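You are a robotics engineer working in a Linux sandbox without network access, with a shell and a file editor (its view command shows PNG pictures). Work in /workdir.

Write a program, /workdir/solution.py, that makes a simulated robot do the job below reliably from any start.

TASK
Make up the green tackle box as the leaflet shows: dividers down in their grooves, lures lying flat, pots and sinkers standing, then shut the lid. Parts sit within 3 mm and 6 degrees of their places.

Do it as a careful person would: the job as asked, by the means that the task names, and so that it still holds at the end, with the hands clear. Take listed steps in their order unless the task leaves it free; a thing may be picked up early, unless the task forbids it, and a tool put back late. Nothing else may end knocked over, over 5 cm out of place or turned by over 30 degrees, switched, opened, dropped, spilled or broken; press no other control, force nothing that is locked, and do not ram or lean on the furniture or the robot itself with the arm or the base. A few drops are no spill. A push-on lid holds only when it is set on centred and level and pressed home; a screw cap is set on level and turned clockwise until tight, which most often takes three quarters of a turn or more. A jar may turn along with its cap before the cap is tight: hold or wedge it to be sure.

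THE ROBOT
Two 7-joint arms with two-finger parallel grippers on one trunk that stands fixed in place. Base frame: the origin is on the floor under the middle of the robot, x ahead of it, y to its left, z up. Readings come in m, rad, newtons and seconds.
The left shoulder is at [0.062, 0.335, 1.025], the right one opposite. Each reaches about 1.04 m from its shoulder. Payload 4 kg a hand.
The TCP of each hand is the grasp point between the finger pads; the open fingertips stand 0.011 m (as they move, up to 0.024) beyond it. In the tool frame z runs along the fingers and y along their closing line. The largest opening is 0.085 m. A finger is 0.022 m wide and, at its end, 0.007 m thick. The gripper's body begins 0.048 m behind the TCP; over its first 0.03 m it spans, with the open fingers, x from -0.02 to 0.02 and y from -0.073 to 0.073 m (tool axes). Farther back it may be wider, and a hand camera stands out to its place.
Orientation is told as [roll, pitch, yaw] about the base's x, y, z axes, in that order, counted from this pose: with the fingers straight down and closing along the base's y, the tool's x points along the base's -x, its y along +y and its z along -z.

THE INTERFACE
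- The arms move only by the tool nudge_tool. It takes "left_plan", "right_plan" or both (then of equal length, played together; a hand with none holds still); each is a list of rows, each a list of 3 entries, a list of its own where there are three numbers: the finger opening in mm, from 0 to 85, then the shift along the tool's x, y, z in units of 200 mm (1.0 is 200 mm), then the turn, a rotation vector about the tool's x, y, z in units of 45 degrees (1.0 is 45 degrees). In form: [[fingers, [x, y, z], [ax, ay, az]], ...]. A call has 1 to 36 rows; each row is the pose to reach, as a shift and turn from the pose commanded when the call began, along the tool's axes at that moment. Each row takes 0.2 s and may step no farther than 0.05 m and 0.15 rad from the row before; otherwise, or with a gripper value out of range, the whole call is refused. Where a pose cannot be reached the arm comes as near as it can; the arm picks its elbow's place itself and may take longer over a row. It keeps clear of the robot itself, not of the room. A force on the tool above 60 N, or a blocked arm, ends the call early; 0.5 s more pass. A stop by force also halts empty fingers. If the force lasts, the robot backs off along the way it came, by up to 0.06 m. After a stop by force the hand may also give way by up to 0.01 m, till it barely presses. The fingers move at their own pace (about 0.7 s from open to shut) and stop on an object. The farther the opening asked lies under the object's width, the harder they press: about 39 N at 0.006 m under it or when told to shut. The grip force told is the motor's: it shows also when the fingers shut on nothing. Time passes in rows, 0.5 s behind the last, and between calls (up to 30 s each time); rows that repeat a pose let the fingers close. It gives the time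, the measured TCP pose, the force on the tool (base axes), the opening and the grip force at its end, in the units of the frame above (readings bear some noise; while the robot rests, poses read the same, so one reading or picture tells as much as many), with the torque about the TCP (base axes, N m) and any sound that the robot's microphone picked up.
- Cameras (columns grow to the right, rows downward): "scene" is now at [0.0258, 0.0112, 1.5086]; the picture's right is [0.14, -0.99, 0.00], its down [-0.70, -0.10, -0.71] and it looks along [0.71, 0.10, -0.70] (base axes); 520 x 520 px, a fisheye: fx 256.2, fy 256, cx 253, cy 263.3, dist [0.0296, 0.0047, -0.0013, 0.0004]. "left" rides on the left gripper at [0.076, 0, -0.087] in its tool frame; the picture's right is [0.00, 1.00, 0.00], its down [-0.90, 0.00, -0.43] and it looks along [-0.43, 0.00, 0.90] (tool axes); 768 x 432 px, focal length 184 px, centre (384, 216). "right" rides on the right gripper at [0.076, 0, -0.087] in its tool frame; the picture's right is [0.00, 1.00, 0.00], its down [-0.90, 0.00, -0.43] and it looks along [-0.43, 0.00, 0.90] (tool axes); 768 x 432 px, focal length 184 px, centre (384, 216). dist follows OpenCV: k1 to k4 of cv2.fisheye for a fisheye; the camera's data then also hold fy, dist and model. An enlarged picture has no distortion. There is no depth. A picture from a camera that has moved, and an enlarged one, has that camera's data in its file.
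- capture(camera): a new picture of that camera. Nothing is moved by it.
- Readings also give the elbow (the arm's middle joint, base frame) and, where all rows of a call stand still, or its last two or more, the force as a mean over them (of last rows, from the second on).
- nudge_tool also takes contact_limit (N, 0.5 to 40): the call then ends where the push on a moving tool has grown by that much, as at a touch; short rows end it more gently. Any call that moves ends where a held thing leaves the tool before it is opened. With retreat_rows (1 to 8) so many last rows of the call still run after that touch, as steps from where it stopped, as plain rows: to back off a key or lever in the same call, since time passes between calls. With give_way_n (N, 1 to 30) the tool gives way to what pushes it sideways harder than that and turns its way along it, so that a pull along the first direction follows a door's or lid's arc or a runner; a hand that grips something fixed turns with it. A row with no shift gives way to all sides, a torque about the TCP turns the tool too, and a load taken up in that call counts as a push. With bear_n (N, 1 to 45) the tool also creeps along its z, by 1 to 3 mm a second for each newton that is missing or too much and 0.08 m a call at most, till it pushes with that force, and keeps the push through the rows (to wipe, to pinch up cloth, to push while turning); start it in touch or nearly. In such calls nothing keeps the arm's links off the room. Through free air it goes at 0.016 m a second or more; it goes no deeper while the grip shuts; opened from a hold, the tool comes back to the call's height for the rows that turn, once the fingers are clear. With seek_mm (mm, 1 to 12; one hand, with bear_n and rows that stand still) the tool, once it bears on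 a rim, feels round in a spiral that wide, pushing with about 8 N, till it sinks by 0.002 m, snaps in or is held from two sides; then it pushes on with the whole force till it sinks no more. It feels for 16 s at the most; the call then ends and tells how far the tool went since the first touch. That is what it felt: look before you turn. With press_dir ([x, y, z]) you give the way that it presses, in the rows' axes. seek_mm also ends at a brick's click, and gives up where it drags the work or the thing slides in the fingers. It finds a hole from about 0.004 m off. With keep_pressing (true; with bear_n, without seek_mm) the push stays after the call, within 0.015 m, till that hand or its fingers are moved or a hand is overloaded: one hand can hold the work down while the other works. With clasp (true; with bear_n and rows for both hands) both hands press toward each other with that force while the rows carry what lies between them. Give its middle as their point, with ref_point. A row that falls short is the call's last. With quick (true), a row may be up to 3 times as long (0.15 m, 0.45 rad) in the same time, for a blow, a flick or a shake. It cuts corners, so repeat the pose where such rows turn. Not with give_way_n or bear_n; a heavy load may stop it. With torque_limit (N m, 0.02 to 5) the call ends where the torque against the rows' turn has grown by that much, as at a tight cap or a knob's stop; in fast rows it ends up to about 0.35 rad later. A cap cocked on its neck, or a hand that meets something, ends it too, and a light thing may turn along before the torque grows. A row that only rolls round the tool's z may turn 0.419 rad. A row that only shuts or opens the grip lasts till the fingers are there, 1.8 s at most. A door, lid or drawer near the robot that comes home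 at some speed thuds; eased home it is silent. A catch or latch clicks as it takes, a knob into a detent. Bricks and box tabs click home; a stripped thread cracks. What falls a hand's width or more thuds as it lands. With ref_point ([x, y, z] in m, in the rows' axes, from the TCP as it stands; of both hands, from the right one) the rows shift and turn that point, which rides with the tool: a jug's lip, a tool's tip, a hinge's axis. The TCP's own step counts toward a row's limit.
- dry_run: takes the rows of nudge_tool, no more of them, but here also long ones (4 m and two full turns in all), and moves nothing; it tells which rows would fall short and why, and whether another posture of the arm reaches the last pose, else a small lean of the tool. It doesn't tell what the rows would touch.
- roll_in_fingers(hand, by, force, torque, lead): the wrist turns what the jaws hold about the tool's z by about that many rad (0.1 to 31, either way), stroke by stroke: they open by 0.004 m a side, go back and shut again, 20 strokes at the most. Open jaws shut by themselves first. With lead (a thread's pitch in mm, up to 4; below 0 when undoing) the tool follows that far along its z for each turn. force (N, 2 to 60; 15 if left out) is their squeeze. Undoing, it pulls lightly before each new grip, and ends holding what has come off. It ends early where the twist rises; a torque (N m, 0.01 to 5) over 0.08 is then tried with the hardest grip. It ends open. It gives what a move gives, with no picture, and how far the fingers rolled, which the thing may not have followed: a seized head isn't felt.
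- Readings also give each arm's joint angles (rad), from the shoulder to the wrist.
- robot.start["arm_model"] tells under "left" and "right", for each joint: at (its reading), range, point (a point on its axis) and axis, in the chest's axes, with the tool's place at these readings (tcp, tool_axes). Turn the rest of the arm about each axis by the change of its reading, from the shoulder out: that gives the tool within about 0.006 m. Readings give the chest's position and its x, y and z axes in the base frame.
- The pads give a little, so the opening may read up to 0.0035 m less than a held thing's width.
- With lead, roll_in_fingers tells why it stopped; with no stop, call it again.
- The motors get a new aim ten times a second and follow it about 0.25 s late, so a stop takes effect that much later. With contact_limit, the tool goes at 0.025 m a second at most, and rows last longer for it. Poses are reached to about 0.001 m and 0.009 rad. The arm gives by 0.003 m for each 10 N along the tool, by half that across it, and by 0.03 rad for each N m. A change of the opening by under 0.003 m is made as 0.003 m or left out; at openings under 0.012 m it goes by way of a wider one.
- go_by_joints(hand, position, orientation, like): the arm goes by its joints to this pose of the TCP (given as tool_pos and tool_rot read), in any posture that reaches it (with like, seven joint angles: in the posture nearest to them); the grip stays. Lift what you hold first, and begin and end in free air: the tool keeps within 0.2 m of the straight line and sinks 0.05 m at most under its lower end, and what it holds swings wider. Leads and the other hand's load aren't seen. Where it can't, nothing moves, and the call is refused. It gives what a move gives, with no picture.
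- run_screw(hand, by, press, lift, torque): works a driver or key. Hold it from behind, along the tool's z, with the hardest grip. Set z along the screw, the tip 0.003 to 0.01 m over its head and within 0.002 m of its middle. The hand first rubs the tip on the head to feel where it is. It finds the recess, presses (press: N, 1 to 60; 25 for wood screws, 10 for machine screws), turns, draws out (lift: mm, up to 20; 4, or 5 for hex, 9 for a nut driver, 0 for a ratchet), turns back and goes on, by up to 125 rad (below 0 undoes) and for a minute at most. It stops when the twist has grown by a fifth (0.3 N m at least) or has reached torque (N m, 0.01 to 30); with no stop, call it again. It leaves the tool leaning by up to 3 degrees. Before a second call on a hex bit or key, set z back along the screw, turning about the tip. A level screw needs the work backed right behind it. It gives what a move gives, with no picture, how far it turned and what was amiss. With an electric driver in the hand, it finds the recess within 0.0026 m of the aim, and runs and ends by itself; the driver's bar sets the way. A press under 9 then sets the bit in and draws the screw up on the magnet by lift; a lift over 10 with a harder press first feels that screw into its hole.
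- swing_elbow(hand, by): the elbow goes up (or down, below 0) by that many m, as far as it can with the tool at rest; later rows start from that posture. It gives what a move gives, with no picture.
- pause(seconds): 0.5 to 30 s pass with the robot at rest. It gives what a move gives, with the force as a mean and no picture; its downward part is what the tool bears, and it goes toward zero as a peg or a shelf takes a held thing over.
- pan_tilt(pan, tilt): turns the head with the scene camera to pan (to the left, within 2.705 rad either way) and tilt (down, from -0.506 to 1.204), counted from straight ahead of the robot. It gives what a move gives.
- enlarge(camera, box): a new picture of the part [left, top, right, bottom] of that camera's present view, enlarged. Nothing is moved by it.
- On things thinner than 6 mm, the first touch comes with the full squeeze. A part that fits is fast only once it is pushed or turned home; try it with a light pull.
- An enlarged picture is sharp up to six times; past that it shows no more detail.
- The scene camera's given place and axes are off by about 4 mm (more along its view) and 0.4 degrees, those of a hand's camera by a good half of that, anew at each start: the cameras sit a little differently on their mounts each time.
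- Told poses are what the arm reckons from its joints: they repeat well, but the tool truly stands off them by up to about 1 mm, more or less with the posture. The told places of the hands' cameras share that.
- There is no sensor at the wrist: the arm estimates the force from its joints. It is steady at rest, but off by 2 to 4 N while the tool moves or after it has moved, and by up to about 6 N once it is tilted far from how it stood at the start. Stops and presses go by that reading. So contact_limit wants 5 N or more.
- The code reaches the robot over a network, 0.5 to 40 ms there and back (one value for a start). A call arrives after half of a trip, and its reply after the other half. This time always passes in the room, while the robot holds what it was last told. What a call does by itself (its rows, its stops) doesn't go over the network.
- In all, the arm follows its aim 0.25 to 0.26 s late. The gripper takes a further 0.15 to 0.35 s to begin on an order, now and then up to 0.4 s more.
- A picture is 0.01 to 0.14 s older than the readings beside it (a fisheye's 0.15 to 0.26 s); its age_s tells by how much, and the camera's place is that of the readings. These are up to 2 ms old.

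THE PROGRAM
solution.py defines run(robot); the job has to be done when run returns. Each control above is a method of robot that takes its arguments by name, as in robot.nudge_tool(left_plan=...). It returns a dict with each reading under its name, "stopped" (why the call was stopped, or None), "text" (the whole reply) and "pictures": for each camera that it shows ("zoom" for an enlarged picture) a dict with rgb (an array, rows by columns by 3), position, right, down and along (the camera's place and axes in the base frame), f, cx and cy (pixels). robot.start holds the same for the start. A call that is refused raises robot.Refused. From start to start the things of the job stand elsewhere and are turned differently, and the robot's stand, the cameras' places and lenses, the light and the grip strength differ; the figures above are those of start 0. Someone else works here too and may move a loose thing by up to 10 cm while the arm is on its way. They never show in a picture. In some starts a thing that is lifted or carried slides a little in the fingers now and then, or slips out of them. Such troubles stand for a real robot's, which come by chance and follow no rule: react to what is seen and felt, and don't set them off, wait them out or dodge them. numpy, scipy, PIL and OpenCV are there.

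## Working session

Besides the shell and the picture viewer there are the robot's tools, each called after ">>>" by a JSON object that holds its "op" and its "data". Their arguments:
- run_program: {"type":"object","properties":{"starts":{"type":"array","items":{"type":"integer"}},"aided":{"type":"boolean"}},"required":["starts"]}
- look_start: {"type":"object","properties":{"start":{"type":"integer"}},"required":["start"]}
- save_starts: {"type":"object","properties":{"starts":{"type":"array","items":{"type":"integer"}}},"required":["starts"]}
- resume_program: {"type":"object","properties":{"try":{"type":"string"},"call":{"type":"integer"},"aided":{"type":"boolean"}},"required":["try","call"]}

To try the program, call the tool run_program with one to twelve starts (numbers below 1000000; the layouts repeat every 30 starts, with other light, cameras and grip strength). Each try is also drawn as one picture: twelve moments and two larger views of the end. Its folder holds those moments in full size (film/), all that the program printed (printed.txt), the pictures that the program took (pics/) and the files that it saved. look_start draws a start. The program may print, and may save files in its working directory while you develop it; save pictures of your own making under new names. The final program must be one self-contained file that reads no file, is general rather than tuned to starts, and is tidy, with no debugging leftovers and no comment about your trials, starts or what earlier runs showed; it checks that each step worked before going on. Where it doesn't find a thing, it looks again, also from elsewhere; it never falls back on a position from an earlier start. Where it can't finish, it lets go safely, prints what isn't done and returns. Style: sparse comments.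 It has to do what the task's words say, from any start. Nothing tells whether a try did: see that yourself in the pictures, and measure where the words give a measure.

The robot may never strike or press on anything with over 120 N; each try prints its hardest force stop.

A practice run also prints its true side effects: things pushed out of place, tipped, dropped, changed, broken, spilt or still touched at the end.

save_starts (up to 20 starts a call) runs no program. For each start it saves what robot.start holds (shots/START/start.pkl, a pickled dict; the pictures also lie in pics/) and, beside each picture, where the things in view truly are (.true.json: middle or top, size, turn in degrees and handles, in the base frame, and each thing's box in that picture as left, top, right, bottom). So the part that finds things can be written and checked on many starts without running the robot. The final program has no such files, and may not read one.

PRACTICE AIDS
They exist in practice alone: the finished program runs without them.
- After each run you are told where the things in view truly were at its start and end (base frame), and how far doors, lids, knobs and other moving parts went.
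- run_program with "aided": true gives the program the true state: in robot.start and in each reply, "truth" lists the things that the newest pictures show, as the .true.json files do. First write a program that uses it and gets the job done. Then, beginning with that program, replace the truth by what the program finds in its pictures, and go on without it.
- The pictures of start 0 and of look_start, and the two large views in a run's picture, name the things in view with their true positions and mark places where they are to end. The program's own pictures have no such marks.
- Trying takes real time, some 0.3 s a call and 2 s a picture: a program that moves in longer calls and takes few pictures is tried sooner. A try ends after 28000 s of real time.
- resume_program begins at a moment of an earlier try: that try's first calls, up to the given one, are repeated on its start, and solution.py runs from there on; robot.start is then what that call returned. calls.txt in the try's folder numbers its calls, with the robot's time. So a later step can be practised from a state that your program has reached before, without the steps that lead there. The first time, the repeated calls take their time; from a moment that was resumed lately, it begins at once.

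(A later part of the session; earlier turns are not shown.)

```bash
cd /workdir && ls -la . src exp && wc -l src/*.py
```

```text
.:
total 319816
drwxr-xr-x  8 agent agent      4096 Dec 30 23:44 .
drwxr-xr-x 22 root  root       4096 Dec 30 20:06 ..
-rw-r--r--  1 agent agent        86 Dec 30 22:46 b.sh
-rw-r--r--  1 agent agent       149 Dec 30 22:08 build.py
-rw-r--r--  1 agent agent      3401 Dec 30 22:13 cal1.py
-rw-r--r--  1 agent agent 320228509 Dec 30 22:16 cal2.pkl
-rw-r--r--  1 agent agent      2212 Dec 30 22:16 cal2.py
-rw-r--r--  1 agent agent      1015 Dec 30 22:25 cal3.pkl
-rw-r--r--  1 agent agent      1634 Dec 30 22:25 cal3.py
-rw-r--r--  1 agent agent       664 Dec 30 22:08 dat.py
-rw-r--r--  1 agent agent      4525 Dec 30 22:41 env.pkl
drwxr-xr-x  2 agent agent      4096 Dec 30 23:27 exp
-rw-r--r--  1 agent agent      1673 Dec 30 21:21 geo.py
-rw-r--r--  1 agent agent      4416 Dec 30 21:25 lib0.py
-rw-r--r--  1 agent agent      4983 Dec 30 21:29 lib1.py
-rw-r--r--  1 agent agent   2820784 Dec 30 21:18 m0.png
-rw-r--r--  1 agent agent   2811657 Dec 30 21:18 m1.png
-rw-r--r--  1 agent agent      1368 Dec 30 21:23 meas1.py
-rw-r--r--  1 agent agent       551 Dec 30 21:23 meas2.py
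-rw-r--r--  1 agent agent       636 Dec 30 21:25 meas3.py
-rw-r--r--  1 agent agent       302 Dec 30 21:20 mont.py
drwxr-xr-x  2 agent agent      4096 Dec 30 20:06 pics
drwxr-xr-x 40 agent agent      4096 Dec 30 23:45 runs
drwxr-xr-x 32 agent agent      4096 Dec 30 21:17 shots
-rw-r--r--  1 agent agent     60674 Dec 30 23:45 solution.py
drwxr-xr-x  2 agent agent      4096 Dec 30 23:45 src
drwxr-xr-x  3 agent agent      4096 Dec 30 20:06 start0
-rw-r--r--  1 agent agent      1897 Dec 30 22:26 t0.py
-rw-r--r--  1 agent agent      1564 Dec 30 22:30 t1.py
-rw-r--r--  1 agent agent      1459 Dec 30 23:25 t10.py
-rw-r--r--  1 agent agent       686 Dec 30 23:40 t11.py
-rw-r--r--  1 agent agent      1455 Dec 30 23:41 t12.py
-rw-r--r--  1 agent agent       526 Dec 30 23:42 t13.py
-rw-r--r--  1 agent agent       672 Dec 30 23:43 t14.py
-rw-r--r--  1 agent agent       430 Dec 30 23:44 t15.py
-rw-r--r--  1 agent agent      1513 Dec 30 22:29 t2.py
-rw-r--r--  1 agent agent      1691 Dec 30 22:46 t3.py
-rw-r--r--  1 agent agent       366 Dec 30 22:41 t4.py
-rw-r--r--  1 agent agent      1338 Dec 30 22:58 t5.py
-rw-r--r--  1 agent agent       714 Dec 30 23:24 t6.py
-rw-r--r--  1 agent agent       614 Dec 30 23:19 t7.py
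-rw-r--r--  1 agent agent       250 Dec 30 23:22 t8.py
-rw-r--r--  1 agent agent      1162 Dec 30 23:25 t9.py
-rw-r--r--  1 agent agent       653 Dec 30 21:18 tab.py
-rw-r--r--  1 agent agent    928584 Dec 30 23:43 v.png
-rw-r--r--  1 agent agent    444912 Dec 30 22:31 v2.png

exp:
total 36
drwxr-xr-x 2 agent agent 4096 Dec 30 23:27 .
drwxr-xr-x 8 agent agent 4096 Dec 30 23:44 ..
-rw-r--r-- 1 agent agent 1053 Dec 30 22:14 cal.py
-rw-r--r-- 1 agent agent 1771 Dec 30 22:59 dev.py
-rw-r--r-- 1 agent agent 1325 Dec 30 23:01 hull.py
-rw-r--r-- 1 agent agent 2712 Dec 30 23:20 lid.py
-rw-r--r-- 1 agent agent 2164 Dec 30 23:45 roll.py
-rw-r--r-- 1 agent agent 1528 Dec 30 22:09 survey.py
-rw-r--r-- 1 agent agent 1352 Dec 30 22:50 x.py

src:
total 84
drwxr-xr-x 2 agent agent  4096 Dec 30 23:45 .
drwxr-xr-x 8 agent agent  4096 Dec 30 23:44 ..
-rw-r--r-- 1 agent agent  4697 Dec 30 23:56 a_base.py
-rw-r--r-- 1 agent agent  4514 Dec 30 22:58 b_arm.py
-rw-r--r-- 1 agent agent  5959 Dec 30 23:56 bb_things.py
-rw-r--r-- 1 agent agent  6946 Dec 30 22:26 c_see.py
-rw-r--r-- 1 agent agent 11121 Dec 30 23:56 cc_find.py
-rw-r--r-- 1 agent agent  6522 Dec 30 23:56 d_rig.py
-rw-r--r-- 1 agent agent 16186 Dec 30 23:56 e_plan.py
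-rw-r--r-- 1 agent agent  7292 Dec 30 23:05 f_job.py
  132 src/a_base.py
   89 src/b_arm.py
  117 src/bb_things.py
  146 src/c_see.py
  195 src/cc_find.py
  130 src/d_rig.py
  302 src/e_plan.py
  147 src/f_job.py
 1258 total
```

```bash
cd /workdir && cat src/a_base.py src/b_arm.py src/bb_things.py
```

```text
"""Makes up the green tackle box as its leaflet shows and shuts the lid."""
import itertools
from collections import Counter

import cv2
import numpy as np
from scipy import ndimage
from scipy.spatial.transform import Rotation

MM = 1e-3
DEG = np.pi / 180
HANDS = ("left", "right")
X, Y, Z = np.eye(3)
DOWN = np.diag([-1.0, 1.0, -1.0])
TABLE = 0.74


# ---------------------------------------------------------------- geometry

def turn(vector):
    return Rotation.from_rotvec(vector).as_matrix()


def pose(place=(0, 0, 0), rot=np.eye(3)):
    T = np.eye(4)
    T[:3, :3], T[:3, 3] = rot, place
    return T


def inverse(T):
    return pose(-T[:3, :3].T @ T[:3, 3], T[:3, :3].T)


def apply(T, points):
    return np.asarray(points) @ T[:3, :3].T + T[:3, 3]


def shifted(T, by):
    return pose(T[:3, 3] + by, T[:3, :3])


def flat_pose(x, y, yaw=0.0, z=TABLE):
    return pose((x, y, z), turn(Z * yaw))


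def spun(T, step):
    """T turned about its own z in steps of so many degrees."""
    return T @ np.array([pose(rot=turn(Z * a * DEG)) for a in np.arange(0, 360, step)])


def yaw_of(T):
    return np.arctan2(T[1, 0], T[0, 0])


def apart(A, B):
    """Distance and angle between two poses."""
    return (np.linalg.norm(A[:3, 3] - B[:3, 3]),
            Rotation.from_matrix(A[:3, :3].T @ B[:3, :3]).magnitude())


def unit(v):
    return v / (np.linalg.norm(v, axis=-1, keepdims=True) + 1e-12)


def grid(*axes):
    return np.stack(np.meshgrid(*axes, indexing="ij"), -1).reshape(-1, len(axes))


# A block is a row of 16 numbers: centre, half sizes, axes, and the room to keep round it.

def block(x, y, z, room=0.0):
    """A block from its extents in mm."""
    ends = np.sort(np.array([x, y, z], float), axis=1) * MM
    return np.concatenate([ends.mean(1), np.diff(ends)[:, 0] / 2, np.eye(3).ravel(), [room * MM]])


def placed(T, blocks):
    """The blocks at one pose, or at each of a stack of poses."""
    blocks = np.asarray(blocks).reshape(-1, 16)
    R, t = T[..., None, :3, :3], T[..., None, :3, 3]
    out = np.broadcast_to(blocks, T.shape[:-2] + blocks.shape).copy()
    out[..., :3] = (R @ blocks[:, :3, None])[..., 0] + t
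    out[..., 6:15] = (R @ blocks[:, 6:15].reshape(-1, 3, 3)).reshape(out.shape[:-1] + (9,))
    return out


def rods(a, b, radius):
    along = unit(b - a)
    side = unit(np.cross(along, Y + 1e-3 * X))
    axes = np.stack([side, np.cross(along, side), along], -1).reshape(a.shape[:-1] + (9,))
    half = np.linalg.norm(b - a, axis=-1, keepdims=True) / 2 * Z
    return np.concatenate([(a + b) / 2, half, axes, np.full(a.shape[:-1] + (1,), radius)], -1)


def clearance(moving, fixed, enough=0.03):
    """Least gap to the fixed blocks for each set in moving (sets, blocks, 16), by separating axes."""
    gaps = np.full(len(moving), enough)
    a = moving.reshape(-1, 16)
    Rf = fixed[:, 6:15].reshape(-1, 3, 3)
    local = (a[:, :3] @ Rf.transpose(1, 0, 2).reshape(3, -1)).reshape(len(a), -1, 3)
    local = np.abs(local - np.einsum("ni,nij->nj", fixed[:, :3], Rf)) - fixed[:, 3:6]
    bound = (np.linalg.norm(a[:, 3:6], axis=1) + a[:, 15])[:, None] + fixed[:, 15] + enough
    i, j = np.nonzero((np.maximum(local, 0) ** 2).sum(2) < bound ** 2)
    Ra = a[i, 6:15].reshape(-1, 3, 3).transpose(0, 2, 1)
    R, t = Ra @ Rf[j], (Ra @ (fixed[j, :3] - a[i, :3])[..., None])[..., 0]
    S, ha, hb = np.abs(R), a[i, 3:6], fixed[j, 3:6]
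    on_a = np.abs(t) - ha - np.einsum("nij,nj->ni", S, hb)
    on_b = np.abs(np.einsum("ni,nij->nj", t, R)) - hb - np.einsum("ni,nij->nj", ha, S)
    p, q = [1, 2, 0], [2, 0, 1]
    crossed = (np.abs(t[:, q, None] * R[:, p] - t[:, p, None] * R[:, q])
               - ha[:, p, None] * S[:, q] - ha[:, q, None] * S[:, p]
               - hb[:, None, p] * S[:, :, q] - hb[:, None, q] * S[:, :, p])
    sine = np.sqrt(np.maximum(1 - R ** 2, 1e-6))
    crossed = np.where(sine > 0.05, crossed / sine, -1).reshape(-1, 9)
    gap = np.hstack([on_a, on_b, crossed]).max(1) - a[i, 15] - fixed[j, 15]
    np.minimum.at(gaps, i // moving.shape[1], gap)
    return gaps


def depths(eye, rays, blocks):
    """Where each ray first meets a block, in lengths of that ray."""
    R = blocks[:, 6:15].reshape(-1, 3, 3)
    start = np.einsum("ni,nij->nj", eye - blocks[:, :3], R)
    step = np.einsum("pi,nij->pnj", rays, R) + 1e-12
    half = blocks[:, 3:6] + blocks[:, 15:]
    a, b = (-half - start) / step, (half - start) / step
    enter, leave = np.minimum(a, b).max(2), np.maximum(a, b).min(2)
    return np.where((enter < leave) & (enter > 0.01), enter, np.inf).min(1, initial=np.inf)


def hidden(eye, points, blocks):
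    return depths(eye, points - eye, blocks) < 1 - 1.5 * MM / np.linalg.norm(points - eye, axis=1)


# ---------------------------------------------------------------- the arms

PARKED = np.array([0.0, 0.0, 0.0, 1.45, 0.0, 1.6, 0.0])


def tip_depth(opening):
    """How far the fingertips stand beyond the TCP; both in mm."""
    return float(np.interp(opening, [0, 10, 30, 50, 70, 85], [24.4, 24.3, 23.4, 20.9, 16.3, 10.7]))


def gripper(opening):
    w, tip = opening / 2, tip_depth(opening)
    out, back = (np.interp(opening, [0, 10, 30, 50, 85], at) for at in ([56, 58, 60.5, 63, 63], [64, 67, 72, 77, 88]))
    parts = []
    for s in (-1, 1):
        outer, inner = rods(np.array([[0, s * (w + 24.5), tip - 50], [0, s * (w + 7), tip - 44]]) * MM,
                            np.array([[0, s * out, -back], [0, s * 13.2, -78]]) * MM, 6.2 * MM)
        outer[3], inner[3] = 7.5 * MM, 13.5 * MM
        parts += [block((-11, 11), (s * w, s * (w + 6.5)), (tip - 37.5, tip)),
                  block((-7.5, 7.5), (s * w, s * (w + 13)), (tip - 48, tip - 6)),
                  block((-7.5, 7.5), (s * w, s * (w + 21)), (tip - 50, tip - 34)), outer, inner]
    return np.array(parts + [
        block((-8, 8), (-out, out), (-90, -back), 6.5),
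        block((-38, 38), (-42, 42), (-240, -85), 2),
        block((-20, 20), (-42, 42), (-85, -68), 2),
        block((-54, -30), (-30, 30), (-121, -78), 3),
        block((63, 97), (-16, 16), (-116, -79), 3),
        block((0, 75), (-46, 46), (-176, -123), 3)])


class Chain:
    """Kinematics of one arm, for many postures at once."""

    def __init__(self, start, hand):
        model = start["arm_model"][hand]
        axes, chest = np.array(start["chest axes"]), np.array(start["chest position"])
        self.zero, self.limits = np.array(model["at"]), np.array(model["range"])
        self.points = np.array(model["point"]) @ axes + chest
        self.axes = unit(np.array(model["axis"]) @ axes)
        self.tool = pose(np.array(model["tcp"]) @ axes + chest, (np.array(model["tool_axes"]) @ axes).T)
        self.skews = [np.cross(np.eye(3), axis) for axis in self.axes]

    def forward(self, q):
        """Tool poses, joint points and joint axes."""
        q = np.atleast_2d(q) - self.zero
        R, t = np.tile(np.eye(3), (len(q), 1, 1)), np.zeros((len(q), 3))
        points, axes = [], []
        for K, point, axis, angle in zip(self.skews, self.points, self.axes, q.T[..., None, None]):
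            points.append(R @ point + t)
            axes.append(R @ axis)
            R = R @ (np.eye(3) + np.sin(angle) * K + (1 - np.cos(angle)) * (K @ K))
            t = points[-1] - R @ point
        T = np.tile(np.eye(4), (len(q), 1, 1))
        T[:, :3, :3], T[:, :3, 3] = R, t
        return T @ self.tool, np.stack(points, 1), np.stack(axes, 1)

    def solve(self, T, swivel, guess=None):
        """Postures for the poses T with the third joint at swivel, and whether each is sound."""
        place, pointing = T[:, :3, 3], T[:, :3, 2]
        if guess is None:
            q = np.tile([0, 0.7, 0, 1.4, 0, 1.1, 0.0], (len(T), 1))
            wrist = place - 0.31 * pointing - self.points[1]
            q[:, 0] = self.axes[0, 2] * np.arctan2(wrist[:, 1], wrist[:, 0]) + 0.5 * swivel
        else:
            q = guess.copy()
        q[:, 2] = swivel
        free = [0, 1, 3, 4, 5]
        for _ in range(14 if guess is None else 6):
            now, points, axes = self.forward(q)
            z = now[:, None, :3, 2]
            miss = np.hstack([place - now[:, :3, 3], 0.3 * np.cross(z[:, 0], pointing)])
            J = np.concatenate([np.cross(axes, now[:, None, :3, 3] - points),
                                0.3 * (axes - z * (axes * z).sum(2, keepdims=True))], 2)[:, free]
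            step = np.linalg.solve(J @ J.transpose(0, 2, 1) + 1e-4 * np.eye(5), J @ miss[..., None])[..., 0]
            q[:, free] += step * np.minimum(1, 0.5 / (np.abs(step).max(1, keepdims=True) + 1e-9))
            q[:, 3] = np.maximum(q[:, 3], 0.15)
        have, want = now[:, :3, 0], T[:, :3, 0]
        q[:, 6] += np.arctan2((np.cross(have, want) * axes[:, 6]).sum(1), (have * want).sum(1))
        q[:, 6] = (q[:, 6] + np.pi) % (2 * np.pi) - np.pi
        inside = ((q > self.limits[:, 0] + 0.08) & (q < self.limits[:, 1] - 0.08)).all(1)
        return q, inside & (np.linalg.norm(miss, axis=1) < 1.5 * MM)

    def links(self, q):
        T, points, _ = self.forward(q)
        flange = T[:, :3, 3] - 0.2 * T[:, :3, 2]
        line = np.stack([points[:, 1], points[:, 3], points[:, 5], flange], 1)
        return T, rods(line[:, :-1], line[:, 1:], 0.052)


# ---------------------------------------------------------------- the things (sizes in mm)

# A shape is a list of convex pieces: points, and the mix of colours that drops across their outline.
ANY, BRIGHT, GREEN = np.zeros(3), np.ones(3) / 3, np.array([-0.5, 1.0, 0.0])
FLOOR, RIM, ROW, PITCH = 4.0, 34.0, 29.5, 24.0
HINGE = np.array([0, 62.5, 34.5]) * MM
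LID_LENGTH = 123.0


def corners(x, y, z):
    return grid(np.atleast_1d(x), np.atleast_1d(y), np.atleast_1d(z)) * MM


def lathe(profile):
    angle = np.arange(36) * 10 * DEG
    return np.vstack([np.stack([r * np.cos(angle), r * np.sin(angle), z + 0 * angle], 1) for r, z in profile]) * MM


def groove(number):
    return -120 + PITCH * number


WALLS = [((-123, 123), (-60.5, -57.5)), ((-123, 123), (57.5, 60.5)), ((-120, 120), (-1.5, 1.5)),
         ((-123, -120), (-57.5, 57.5)), ((120, 123), (-57.5, 57.5)), ((22.5, 25.5), (1.5, 57.5))]
BOX_SHAPE = [(corners(x, y, RIM), GREEN) for x, y in WALLS]
BOX_BODY = np.array([block((-123, 123), (-60, 60), (0, FLOOR))] + [block(x, y, (0, RIM)) for x, y in WALLS]
                    + [block((groove(k) - 3.45, groove(k) + 3.45), y, (0, RIM))
                       for k in range(1, 10) for y in ((-57.5, -54.5), (-4.5, 4.5), (54.5, 57.5))])
LID_FRAME = [((-123, -119), (-LID_LENGTH, -2)), ((119, 123), (-LID_LENGTH, -2)), ((-123, 123), (-LID_LENGTH, -119))]
LID_SHAPE = ([(corners(x, y, (-0.5, 2.5)), np.array([-1.0, 1.0, 0.0])) for x, y in LID_FRAME]
             + [(corners((-22, 22), (-132, -120), (-8, 3)), np.array([1.0, 0.0, -1.0]))])
LID_OPAQUE = np.array([block(x, y, (-0.5, 2.5)) for x, y in LID_FRAME] + [block((-22, 22), (-133, -118), (-9, 4))])
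LID_BODY = np.array([block((-123, 123), (-LID_LENGTH, 0), (-0.5, 3), 1), block((-22, 22), (-133, -118), (-9, 4), 2)])
RACK_SLOTS = [pose((0.034 * (k - 2.5), 0, 6 * MM)) for k in range(6)]
RACK_SHAPE = [(corners((-98, 98), (-22, 22), (0, 16)), np.array([1.0, 0.0, -1.0]))]
RACK_BODY = np.array([block((-98, 98), (-22, 22), (0, 16))])
CARD_SIZE, CARD_LEAN = (420, 300), pose(rot=turn(Y * 29 * DEG))
CARD_SHAPE = [(apply(CARD_LEAN, corners(0, (-210, 210), (0, 300))), BRIGHT)]
CARD_BODY = np.vstack([placed(CARD_LEAN, block((0, 10), (-210, 210), (0, 300), 8)),
                       block((140, 200), (-210, 210), (0, 262), 8), block((70, 140), (-210, 210), (0, 125), 8)])


class Kind:
    """One sort of part. It stands on its origin; a lure's head is at +x, a divider is thin along x."""

    def __init__(self, name, form, shape, body, width, hue=None):
        self.name, self.form, self.shape, self.width, self.hue = name, form, shape, width, hue
        self.body = np.array(body)
        self.cloud = np.vstack([cloud for cloud, _ in shape])
        self.middle = (self.cloud.min(0) + self.cloud.max(0)) / 2
        self.height = self.cloud[:, 2].max()
        self.round = form in ("pot", "sinker")
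        fall, axis = {"divider": (90, 1.25), "pot": (90, 14), "sinker": (101, 7.3), "lure": (0, 0)}[form]
        tipped = turn(Y * fall * DEG)
        self.fallen = pose(Z * axis * MM - tipped @ self.middle, tipped) if fall else None


def lure(name, length, width, height, cue, hue):
    rings = lathe([(0.1, -0.5), (0.6, -0.27), (0.92, -0.04), (1, 0.17), (0.88, 0.34), (0.56, 0.46), (0.14, 0.5)])
    cloud = rings[:, [2, 0, 1]] * [length + 1.5, width / 2, height / 2] + Z * (height / 2 - 0.2) * MM
    body = [block((-length / 2, 0), (-0.42 * width, 0.42 * width), (1, height - 1)),
            block((0, length / 2), (-width / 2, width / 2), (0.5, height))]
    return Kind(name, "lure", [(cloud, np.array(cue))], body, width, hue)


def pot(name, cue, hue):
    shape = [(lathe([(14, 19), (14, 25), (13.3, 26)]), np.array(cue)), (lathe([(12.6, 0), (13, 1), (13.2, 19), (14, 25)]), ANY)]
    return Kind(name, "pot", shape, [block((-12, 12), (-12, 12), (0.5, 26))], 28, hue)


DIVIDER = Kind("divider", "divider",
               [(corners((-1.25, 1.25), (-27.5, 27.5), 29.5), BRIGHT),
                (corners((-1.25, 1.25), (-27.5, 27.5), (0, 29.5)), ANY)]
               + [(corners((-1.25, 1.25), y, z), ANY) for y in (-27.5, 27.5) for z in (0, 29.5)],
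               [block((-1.25, 1.25), (-27.5, 27.5), (0.5, 29.5))], 2.5, (25, 65))
SINKER = Kind("sinker", "sinker",
              [(lathe([(8, 0), (8, 7), (7.6, 11), (6.6, 16), (5.4, 19.5), (4.1, 22)]), ANY), (lathe([(4.1, 22)]), BRIGHT)],
              [block((-7, 7), (-7, 7), (0.5, 22))], 14)
POPPER = lure("white popper", 78, 22, 17, (1, 0, 0), None)
CRANK = lure("orange crank", 54, 24, 17, (0.8, 0, -0.5), (12, 64))
MINNOW = lure("green minnow", 78, 20, 16, (0, 0.8, -0.5), (58, 120))
RED = pot("red bead pot", (1, -1, 0), (-20, 14))
YELLOW = pot("yellow shot pot", (0.5, 0.5, -1), (42, 68))
BLUE = pot("blue swivel pot", (-1, 0, 1), (195, 240))
KINDS = (DIVIDER, POPPER, CRANK, MINNOW, RED, YELLOW, BLUE, SINKER)

# The leaflet: kind, row (+1 at the hinge) and the groove number at the part's middle.
LEAFLET = [(DIVIDER, 1, 4), (DIVIDER, 1, 8), (DIVIDER, 1, 9), (DIVIDER, -1, 1), (DIVIDER, -1, 3), (DIVIDER, -1, 6),
           (YELLOW, 1, 5), (BLUE, 1, 7), (RED, -1, 2), (SINKER, 1, 8.5), (SINKER, 1, 9.53), (SINKER, -1, 0.47),
           (CRANK, -1, 4.5), (POPPER, -1, 8), (MINNOW, 1, 2)]


class Thing:
    """A part and its pose; it is sure once a hand's camera has seen it there."""

    def __init__(self, kind, T, quality=0.0, sure=False):
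        self.kind, self.T, self.quality, self.sure = kind, T, quality, sure
        self.rolled = False

    @property
    def place(self):
        return apply(self.T, self.kind.middle)

    @property
    def upright(self):
        return self.T[2, 2] > 0.9995

    def around(self, margin):
        """The corners of a box that holds it with a margin."""
        ends = np.array([self.kind.cloud.min(0) - margin, self.kind.cloud.max(0) + margin])
        return apply(self.T, grid(*ends.T))


def lid_pose(box, angle):
    return box @ pose(HINGE, turn(-X * angle))
```

```bash
cd /workdir && cat src/c_see.py src/cc_find.py
```

```text
# ---------------------------------------------------------------- pictures

class View:
    """A picture without distortion, and the camera that took it."""

    def __init__(self, picture, camera=None, blockers=()):
        self.rgb, self.blockers = picture["rgb"], np.reshape(blockers, (-1, 16))
        self.f, self.centre = picture["f"], np.array([picture["cx"], picture["cy"]]) - 0.5
        if camera is None:
            camera = pose(picture["position"], np.array([picture[k] for k in ("right", "down", "along")]).T)
        self.camera = camera
        self.log = cv2.GaussianBlur(np.log(self.rgb.astype(np.float32) + 12), (0, 0), 0.8)

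    @property
    def eye(self):
        return self.camera[:3, 3]

    def project(self, points):
        local = (points - self.eye) @ self.camera[:3, :3]
        return self.centre + self.f * local[..., :2] / np.maximum(local[..., 2:], 1e-3)

    def inside(self, pixels, border=2):
        return ((pixels > border) & (pixels < np.array(self.rgb.shape[1::-1]) - 1 - border)).all(-1)

    def sample(self, pixels):
        return cv2.remap(self.log, pixels.astype(np.float32), None, cv2.INTER_LINEAR,
                         borderMode=cv2.BORDER_REPLICATE)


class Map:
    """Pictures laid out flat on a level plane, in logarithmic colours; rows run along x."""

    STEP = 1.25 * MM

    def __init__(self, views, z, low=(0.12, -0.62), high=(1.0, 0.70)):
        self.low, self.z = np.array(low), z
        xs, ys = (np.arange(a, b, self.STEP) for a, b in zip(low, high))
        self.points = grid(xs, ys, [z]).reshape(len(xs), len(ys), 3)
        self.log = np.zeros(self.points.shape, np.float32)
        total = np.zeros(self.points.shape[:2], np.float32)
        for view in views:
            pixels = view.project(self.points)
            edge = np.minimum(pixels, np.array(view.rgb.shape[1::-1]) - 1 - pixels).min(2)
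            weight = np.clip(edge / 30, 0, 1) ** 2
            self.log += view.sample(pixels) * weight[..., None]
            total += weight
        self.seen = total > 0.005
        self.log /= np.maximum(total, 1e-6)[..., None]

    def place(self, index):
        return self.low + np.asarray(index) * self.STEP

    def index(self, place):
        return (np.asarray(place)[..., :2] - self.low) / self.STEP


def outline(T, shape, view, blockers=(), spacing=5.0):
    """Visible points on the outlines of a shape's convex pieces, their outward normals and cues."""
    found = []
    for cloud, cue in shape:
        points = apply(T, cloud)
        pixels = view.project(points)
        ring = cv2.convexHull(pixels.astype(np.float32), returnPoints=False)[:, 0]
        ring = np.append(ring, ring[0])
        sides = np.diff(pixels[ring], axis=0)
        length = np.concatenate([[0], np.cumsum(np.linalg.norm(sides, axis=1))])
        count = int(np.clip(length[-1] / spacing, 16, 120))
        at = np.interp((np.arange(count) + 0.5) / count * length[-1], length, np.arange(len(ring)))
        k, part = np.minimum(at.astype(int), len(sides) - 1), at[:, None] % 1
        found.append(np.hstack([points[ring[k]] * (1 - part) + points[ring[k + 1]] * part,
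                                unit(sides[k, ::-1] * [1, -1]), np.tile(cue, (count, 1))]))
    found = np.vstack(found)
    found = found[view.inside(view.project(found[:, :3]))]
    found = found[~hidden(view.eye, found[:, :3], np.vstack([view.blockers, *blockers]))]
    return found[:, :3], found[:, 3:5], found[:, 5:]


def edge_profiles(T, sights, moves, blockers, span):
    """Edge strength across the outline, and how far each move carries each outline point (pixels)."""
    parts = []
    for view, shape in sights:
        points, normals, cues = outline(T, shape, view, blockers)
        pixels = view.project(points)
        steps = moves[:, None, :3] + np.cross(moves[:, None, 3:], points - T[:3, 3])
        J = ((view.project(points + 1e-3 * steps) - pixels) * normals).sum(2).T * 1e3
        parts.append((view, pixels, normals, cues, J))
    J = np.vstack([part[4] for part in parts])
    if len(J) < 8:
        return None, None
    half = int(min(np.linalg.norm(J, axis=1).max() * span * 1.3, 150)) + 6
    across = np.arange(-half - 1, half + 2)
    strengths = []
    for view, pixels, normals, cues, _ in parts:
        if len(pixels):
            colours = view.sample(pixels[:, None] + normals[:, None] * across[:, None])
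            drop = colours[:, :-2] - colours[:, 2:]
            strengths.append(np.where(cues.any(1)[:, None], (drop * cues[:, None]).sum(2), np.abs(drop).mean(2)))
    return np.vstack(strengths), J


def fit(T, sights, moves, blockers=()):
    """Moves T, within about one of each of the moves, until each (view, shape) of sights agrees.

    A move is a shift and a turn about T's origin. Returns the pose and the share of its outline seen.
    """
    moves, random = np.array(moves, float), np.random.default_rng(0)
    total = np.zeros(len(moves))
    for span in (1.0, 0.25, 0, 0, 0):
        strength, J = edge_profiles(T, sights, moves, blockers, span)
        if strength is None:
            return T, 0.0
        half, rows = strength.shape[1] // 2, np.arange(len(J))
        crest = strength >= ndimage.maximum_filter1d(strength, 3)
        score = np.maximum(strength - 0.015, 0) * crest
        score = score / (score + 0.04)
        if span:
            best, radius = np.zeros((1, len(moves))), span
            pace = np.median(np.linalg.norm(J, axis=1))
            while radius == span or radius * pace > 1.5:
                near = ndimage.maximum_filter1d(score, 2 * int(max(1, radius * pace / 7)) + 1)
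                tries = best[random.integers(len(best), size=1500)]
                tries = np.vstack([best, tries + radius * random.uniform(-1, 1, tries.shape)])
                columns = np.clip(np.rint(tries @ J.T).astype(int) + half, 0, 2 * half)
                value = near[rows, columns].mean(1) - 0.01 * ((total + tries) ** 2).sum(1)
                best, radius = tries[np.argsort(-value)[:12]], radius / 2.5
            step = best[0]
        else:
            at = half - 3 + np.argmax(score[:, half - 3:half + 4] * np.hanning(13)[3:10], axis=1)
            before, here, after = (strength[rows, at + k] for k in (-1, 0, 1))
            miss = at - half + np.clip((after - before) / np.maximum(4 * here - 2 * before - 2 * after, 1e-6), -0.5, 0.5)
            weight = score[rows, at] / (1 + (miss / 1.2) ** 2)
            step = np.linalg.solve((J.T * weight) @ J + 4 * np.eye(len(moves)), (J.T * weight) @ miss - 4 * total)
        total += step
        twist = step @ moves
        T = pose(T[:3, 3] + twist[:3], turn(twist[3:]) @ T[:3, :3])
    return T, float((score[rows, at] / (1 + (miss / 2.5) ** 4)).mean())


def shifts(size, *directions):
    return [np.concatenate([d * size, np.zeros(3)]) for d in directions]


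def turns(size, *axes):
    return [np.concatenate([np.zeros(3), a * size]) for a in axes]


# ---------------------------------------------------------------- finding things

def patches(mask, least, most):
    """Middle, long axis' heading and cells of each patch whose area lies between so many square mm."""
    labels, _ = ndimage.label(mask)
    found = []
    for number, window in enumerate(ndimage.find_objects(labels), 1):
        cells = np.argwhere(labels[window] == number) + [window[0].start, window[1].start]
        if least <= len(cells) * (Map.STEP / MM) ** 2 <= most:
            axis = np.linalg.eigh(np.cov(cells.T))[1][:, 1]
            found.append((cells.mean(0), np.arctan2(axis[1], axis[0]), cells))
    return found


def tidied(mask, close=0, opened=0):
    """The mask with gaps closed, then thin parts removed; sizes in mm."""
    mask = mask.astype(np.uint8)
    for operation, size in ((cv2.MORPH_CLOSE, close), (cv2.MORPH_OPEN, opened)):
        size = 2 * int(size * MM / Map.STEP / 2) + 1
        mask = cv2.morphologyEx(mask, operation, cv2.getStructuringElement(cv2.MORPH_ELLIPSE, (size, size)))
    return mask > 0


class Colours:
    """Lightness, chroma and hue of a picture, told against the table's own grey."""

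    def __init__(self, colours):
        self.light = colours.mean(2)
        red, yellow = colours[..., 0] - colours[..., 1:].mean(2), 0.866 * (colours[..., 1] - colours[..., 2])
        self.chroma, self.hue = np.hypot(red, yellow), np.arctan2(yellow, red) / DEG
        small = np.clip(128 + 100 * self.light[::2, ::2], 0, 255).astype(np.uint8)
        self.local = self.light - (cv2.resize(cv2.medianBlur(small, 25), self.light.shape[::-1]) - 128.0) / 100

    def coloured(self, low, high, least):
        return ((self.hue - low) % 360 < high - low) & (self.chroma > least)

    def evidence(self, kind):
        if kind is SINKER:
            return (self.local < -0.13) & (self.chroma < 0.25)
        if kind is POPPER:
            return (self.local > 0.2) & (self.chroma < 0.14) & (self.light > 0.25) | self.coloured(*RED.hue, 0.3)
        if kind is DIVIDER:
            return self.coloured(*kind.hue, 0.1) & (self.chroma < 0.45) & (self.light > 0.1)
        return self.coloured(*kind.hue, 0.2 if kind.round else 0.3)


class Scan(Map, Colours):
    """A map of the table top, on which what has been found is covered."""

    def __init__(self, views):
        Map.__init__(self, views, TABLE, (0.12, -0.76), (1.0, 0.70))
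        self.views, self.eye, self.free = views, views[0].eye, self.seen.copy()
        middle = self.seen & (np.abs(self.points[..., 0] - 0.52) < 0.13) & (np.abs(self.points[..., 1] + 0.05) < 0.45)
        Colours.__init__(self, self.log - np.median(self.log[middle], axis=0))

    def shadow(self, points, grow=0):
        """The cells that a convex body hides from the camera."""
        drop = np.maximum(self.eye[2] - points[:, 2:], 0.02)
        cells = self.index(self.eye + (points - self.eye) * (self.eye[2] - self.z) / drop)
        ring = cv2.convexHull(np.rint(cells[:, ::-1]).astype(np.int32))
        mask = cv2.fillConvexPoly(np.zeros(self.seen.shape, np.uint8), ring, 1)
        return cv2.polylines(mask, [ring], True, 1, 1 + int(2 * grow * MM / self.STEP)) > 0

    def cover(self, blocks, grow):
        for b in blocks:
            self.free &= ~self.shadow(b[:3] + (grid(*[(-1, 1)] * 3) * b[3:6]) @ b[6:15].reshape(3, 3).T, grow)

    def lifted(self, index, height):
        """The place of something that high which shows at this cell."""
        place = self.place(index)
        return place + (self.eye[:2] - place) * height / (self.eye[2] - self.z)

    def best_view(self, place):
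        return min(self.views, key=lambda v: np.abs(v.project(place) / v.rgb.shape[1::-1] - 0.5).max())

    def sights(self, T, shape):
        return [(self.best_view(T[:3, 3]), shape)]

    def table_edges(self):
        """The x of the table's front edge and the y of the wall at its left."""
        light = cv2.GaussianBlur(self.light, (0, 0), 1)
        (i0, j0), (i1, j1) = self.index([[0.47, -0.45], [0.62, 0.42]]).astype(int)
        ahead = np.quantile(light[4:i0, j0:j1] - light[:i0 - 4, j0:j1], 0.3, axis=1)
        beside = np.quantile(light[i0:i1, j1:], 0.3, axis=0)
        front = np.flatnonzero(ahead > 0.45 * ahead.max()).max(initial=0)
        wall = np.append(np.flatnonzero(beside > 0.2), len(beside))[0]
        return self.place((front + 2, j1 + wall))

    def cards(self):
        """Poses of the two leaflets that stand on the table, each at the middle of its foot."""
        light = cv2.GaussianBlur(self.light, (0, 0), 1)
        behind = np.roll(light, -3, 0)
        plain = (self.chroma < 0.14) & (light < 0.25) & (np.abs(self.local) < 0.25)
        foot = np.clip((behind - np.roll(light, 2, 0) - 0.03) / 0.1, 0, 1) * (behind > 0.03)
        foot *= np.roll(ndimage.uniform_filter1d(plain.astype(np.float32), 16, axis=0), 12, 0) ** 2
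        foot = np.where(self.seen, ndimage.maximum_filter1d(foot, 3, axis=0) * self.free, 0.3).astype(np.float32)
        foot[:int(self.index([0.55, 0])[0])] = 0
        width, slopes, scores = int(CARD_SIZE[0] * MM / self.STEP), np.arange(-0.24, 0.24, 0.008), []
        window = np.concatenate([np.full(40, -0.25 / 40), np.full(width, 1 / width), np.full(40, -0.25 / 40)])
        for slope in slopes:
            lean = np.float32([[1, 0, 0], [slope, 1, -slope * foot.shape[1] / 2]])
            level = cv2.warpAffine(foot, lean, foot.shape[::-1], flags=cv2.INTER_LINEAR | cv2.WARP_INVERSE_MAP)
            scores.append(cv2.filter2D(level, -1, window[None], borderType=cv2.BORDER_CONSTANT)[::2, ::4])
        scores, found = np.array(scores), []
        while len(found) < 2 and scores.max() > 0.25:
            k, row, column = np.array(np.unravel_index(scores.argmax(), scores.shape)) * [1, 2, 4]
            scores[:, :, max(0, (column - width) // 4):(column + width) // 4] = 0
            T = flat_pose(*self.place((row + slopes[k] * (column - foot.shape[1] / 2), column)), -np.arctan(slopes[k]))
            found.append(fit(T, [(view, CARD_SHAPE) for view in self.views],
                             shifts(6 * MM, X) + shifts(40 * MM, T[:3, 1]) + turns(1.5 * DEG, Z))[0])
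        return found

    def box(self):
        """Pose and lid angle of the box, or None."""
        green = tidied(self.coloured(100, 150, 0.11) & self.free, 12, 30)
        found = []
        for _, _, cells in patches(green, 15000, 70000):
            middle, sides, angle = cv2.minAreaRect(cells.astype(np.float32))
            for quarter in (0, 2) if sides[0] > sides[1] else (1, 3):
                T = flat_pose(*self.lifted(middle, 17 * MM), (angle + 90 * quarter) * DEG)
                T, quality = fit(T, [(view, BOX_SHAPE) for view in self.views], shifts(18 * MM, X, Y) + turns(8 * DEG, Z))
                opened, seen = find_lid(T, self.views, np.arange(95, 150, 12) * DEG)
                found.append((quality + seen, T, opened))
        quality, T, opened = max(found, key=lambda f: f[0], default=(0, None, None))
        return (T, opened) if quality > 0.6 else None

    def rack(self):
        """The rack's pose, or None."""
        wood = tidied(self.coloured(5, 65, 0.15) & self.free, 12, 16)
        found = [(None, 0.3)]
        for middle, heading, cells in patches(wood, 4000, 20000):
            T = flat_pose(*self.lifted(middle, 12 * MM), heading)
            found.append(fit(T, self.sights(T, RACK_SHAPE), shifts(25 * MM, T[:3, 0]) + shifts(12 * MM, T[:3, 1])
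                             + turns(8 * DEG, Z)))
        return max(found, key=lambda f: f[1])[0]

    def things(self, kind, count, doubts=()):
        """The likeliest things of a kind; each is then covered, so that it isn't found twice."""
        marked = self.evidence(kind) & self.free
        least, most, opened = {"divider": (600, 2600, 9), "lure": (200, 2600, 5), "pot": (50, 1300, 2.5),
                               "sinker": (50, 900, 5)}[kind.form]
        found = []
        for middle, heading, cells in patches(tidied(marked, 5, opened), least, most):
            poses = [] if kind is DIVIDER else [flat_pose(*self.lifted(middle, kind.height * 0.6), heading + a)
                                                 for a in ((0,) if kind.round else (0, np.pi))]
            if kind.fallen is not None:
                poses += [flat_pose(*self.lifted(middle, kind.width / 2 * MM), heading + a * DEG) @ kind.fallen
                          for a in (range(0, 360, 90) if kind.round else (90,))]
            tried = []
            for T in poses:
                thing = Thing(kind, T)
                thing.T, thing.quality = refit(thing, self.best_view(thing.place), 12 * MM, 25 * DEG)
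                inside = self.shadow(apply(thing.T, kind.shape[0][0]))
                overlap = (marked & inside).sum() / max((inside & self.free).sum(), 0.4 * inside.sum(), len(cells))
                thing.quality *= min(1, 0.35 + overlap) * (1 if thing.upright or not kind.round else 0.85)
                tried.append(thing)
            found.append(max(tried, key=lambda thing: thing.quality))
        kept = []
        for thing in sorted(found, key=lambda thing: -thing.quality):
            others = [other.place for other in kept] + [place for sort, place in doubts if sort is kind]
            if len(kept) < count and thing.quality > 0.25 and all(np.linalg.norm(thing.place - p) > 0.02 for p in others):
                kept.append(thing)
                self.free &= ~self.shadow(apply(thing.T, kind.cloud), 5)
        return kept


def refit(thing, view, reach, spin, blockers=(), rise=0):
    """Fits a thing that rests on something level."""
    moves = shifts(reach, X, Y) + (shifts(rise, Z) if rise else [])
    if not (thing.kind.round and thing.upright):
        moves += turns(spin, Z)
    return fit(thing.T, [(view, thing.kind.shape)], moves, blockers)


def find_roll(lure, view):
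    """How far a lure is rolled about its length, told by its eye; None if the eye doesn't show."""
    kind, rolls = lure.kind, np.arange(-70, 70, 0.5) * DEG
    eye = lathe([(0.5, 0), (2.05, 0)]) + [0.355 * np.ptp(kind.cloud[:, 0]), 0.7 * MM, 0.41 * kind.height]
    eyes = eye + np.outer(np.arange(-4.5, 4.6, 0.25), X)[:, None] * MM
    pixels = view.project(apply(lure.T, eyes @ turn(-np.outer(rolls, X))[:, None] + kind.middle))
    colours = view.sample(pixels.reshape(-1, len(eye), 2)) @ np.float32([0.6, 0.6, -0.2])
    pupil, ring = colours[:, :36], colours[:, 36:]
    score = (ring.mean(1) - ring.std(1) - pupil.mean(1) - pupil.std(1)).reshape(len(rolls), -1).max(1)
    weight = np.maximum(score - 0.75 * score.max(), 0) * (np.abs(rolls - rolls[score.argmax()]) < 8 * DEG)
    return np.average(rolls, weights=weight) if score.max() > 0.2 else None


def find_lid(box, views, angles):
    """The lid's angle, and the share of its outline seen there."""
    T, quality = max((fit(lid_pose(box, angle), [(view, LID_SHAPE) for view in views],
                          turns(7 * DEG, box[:3, 0]) + shifts(MM, X, Y)) for angle in angles), key=lambda f: f[1])
    local = inverse(box) @ T
    return np.arctan2(local[1, 2], local[1, 1]), quality
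```

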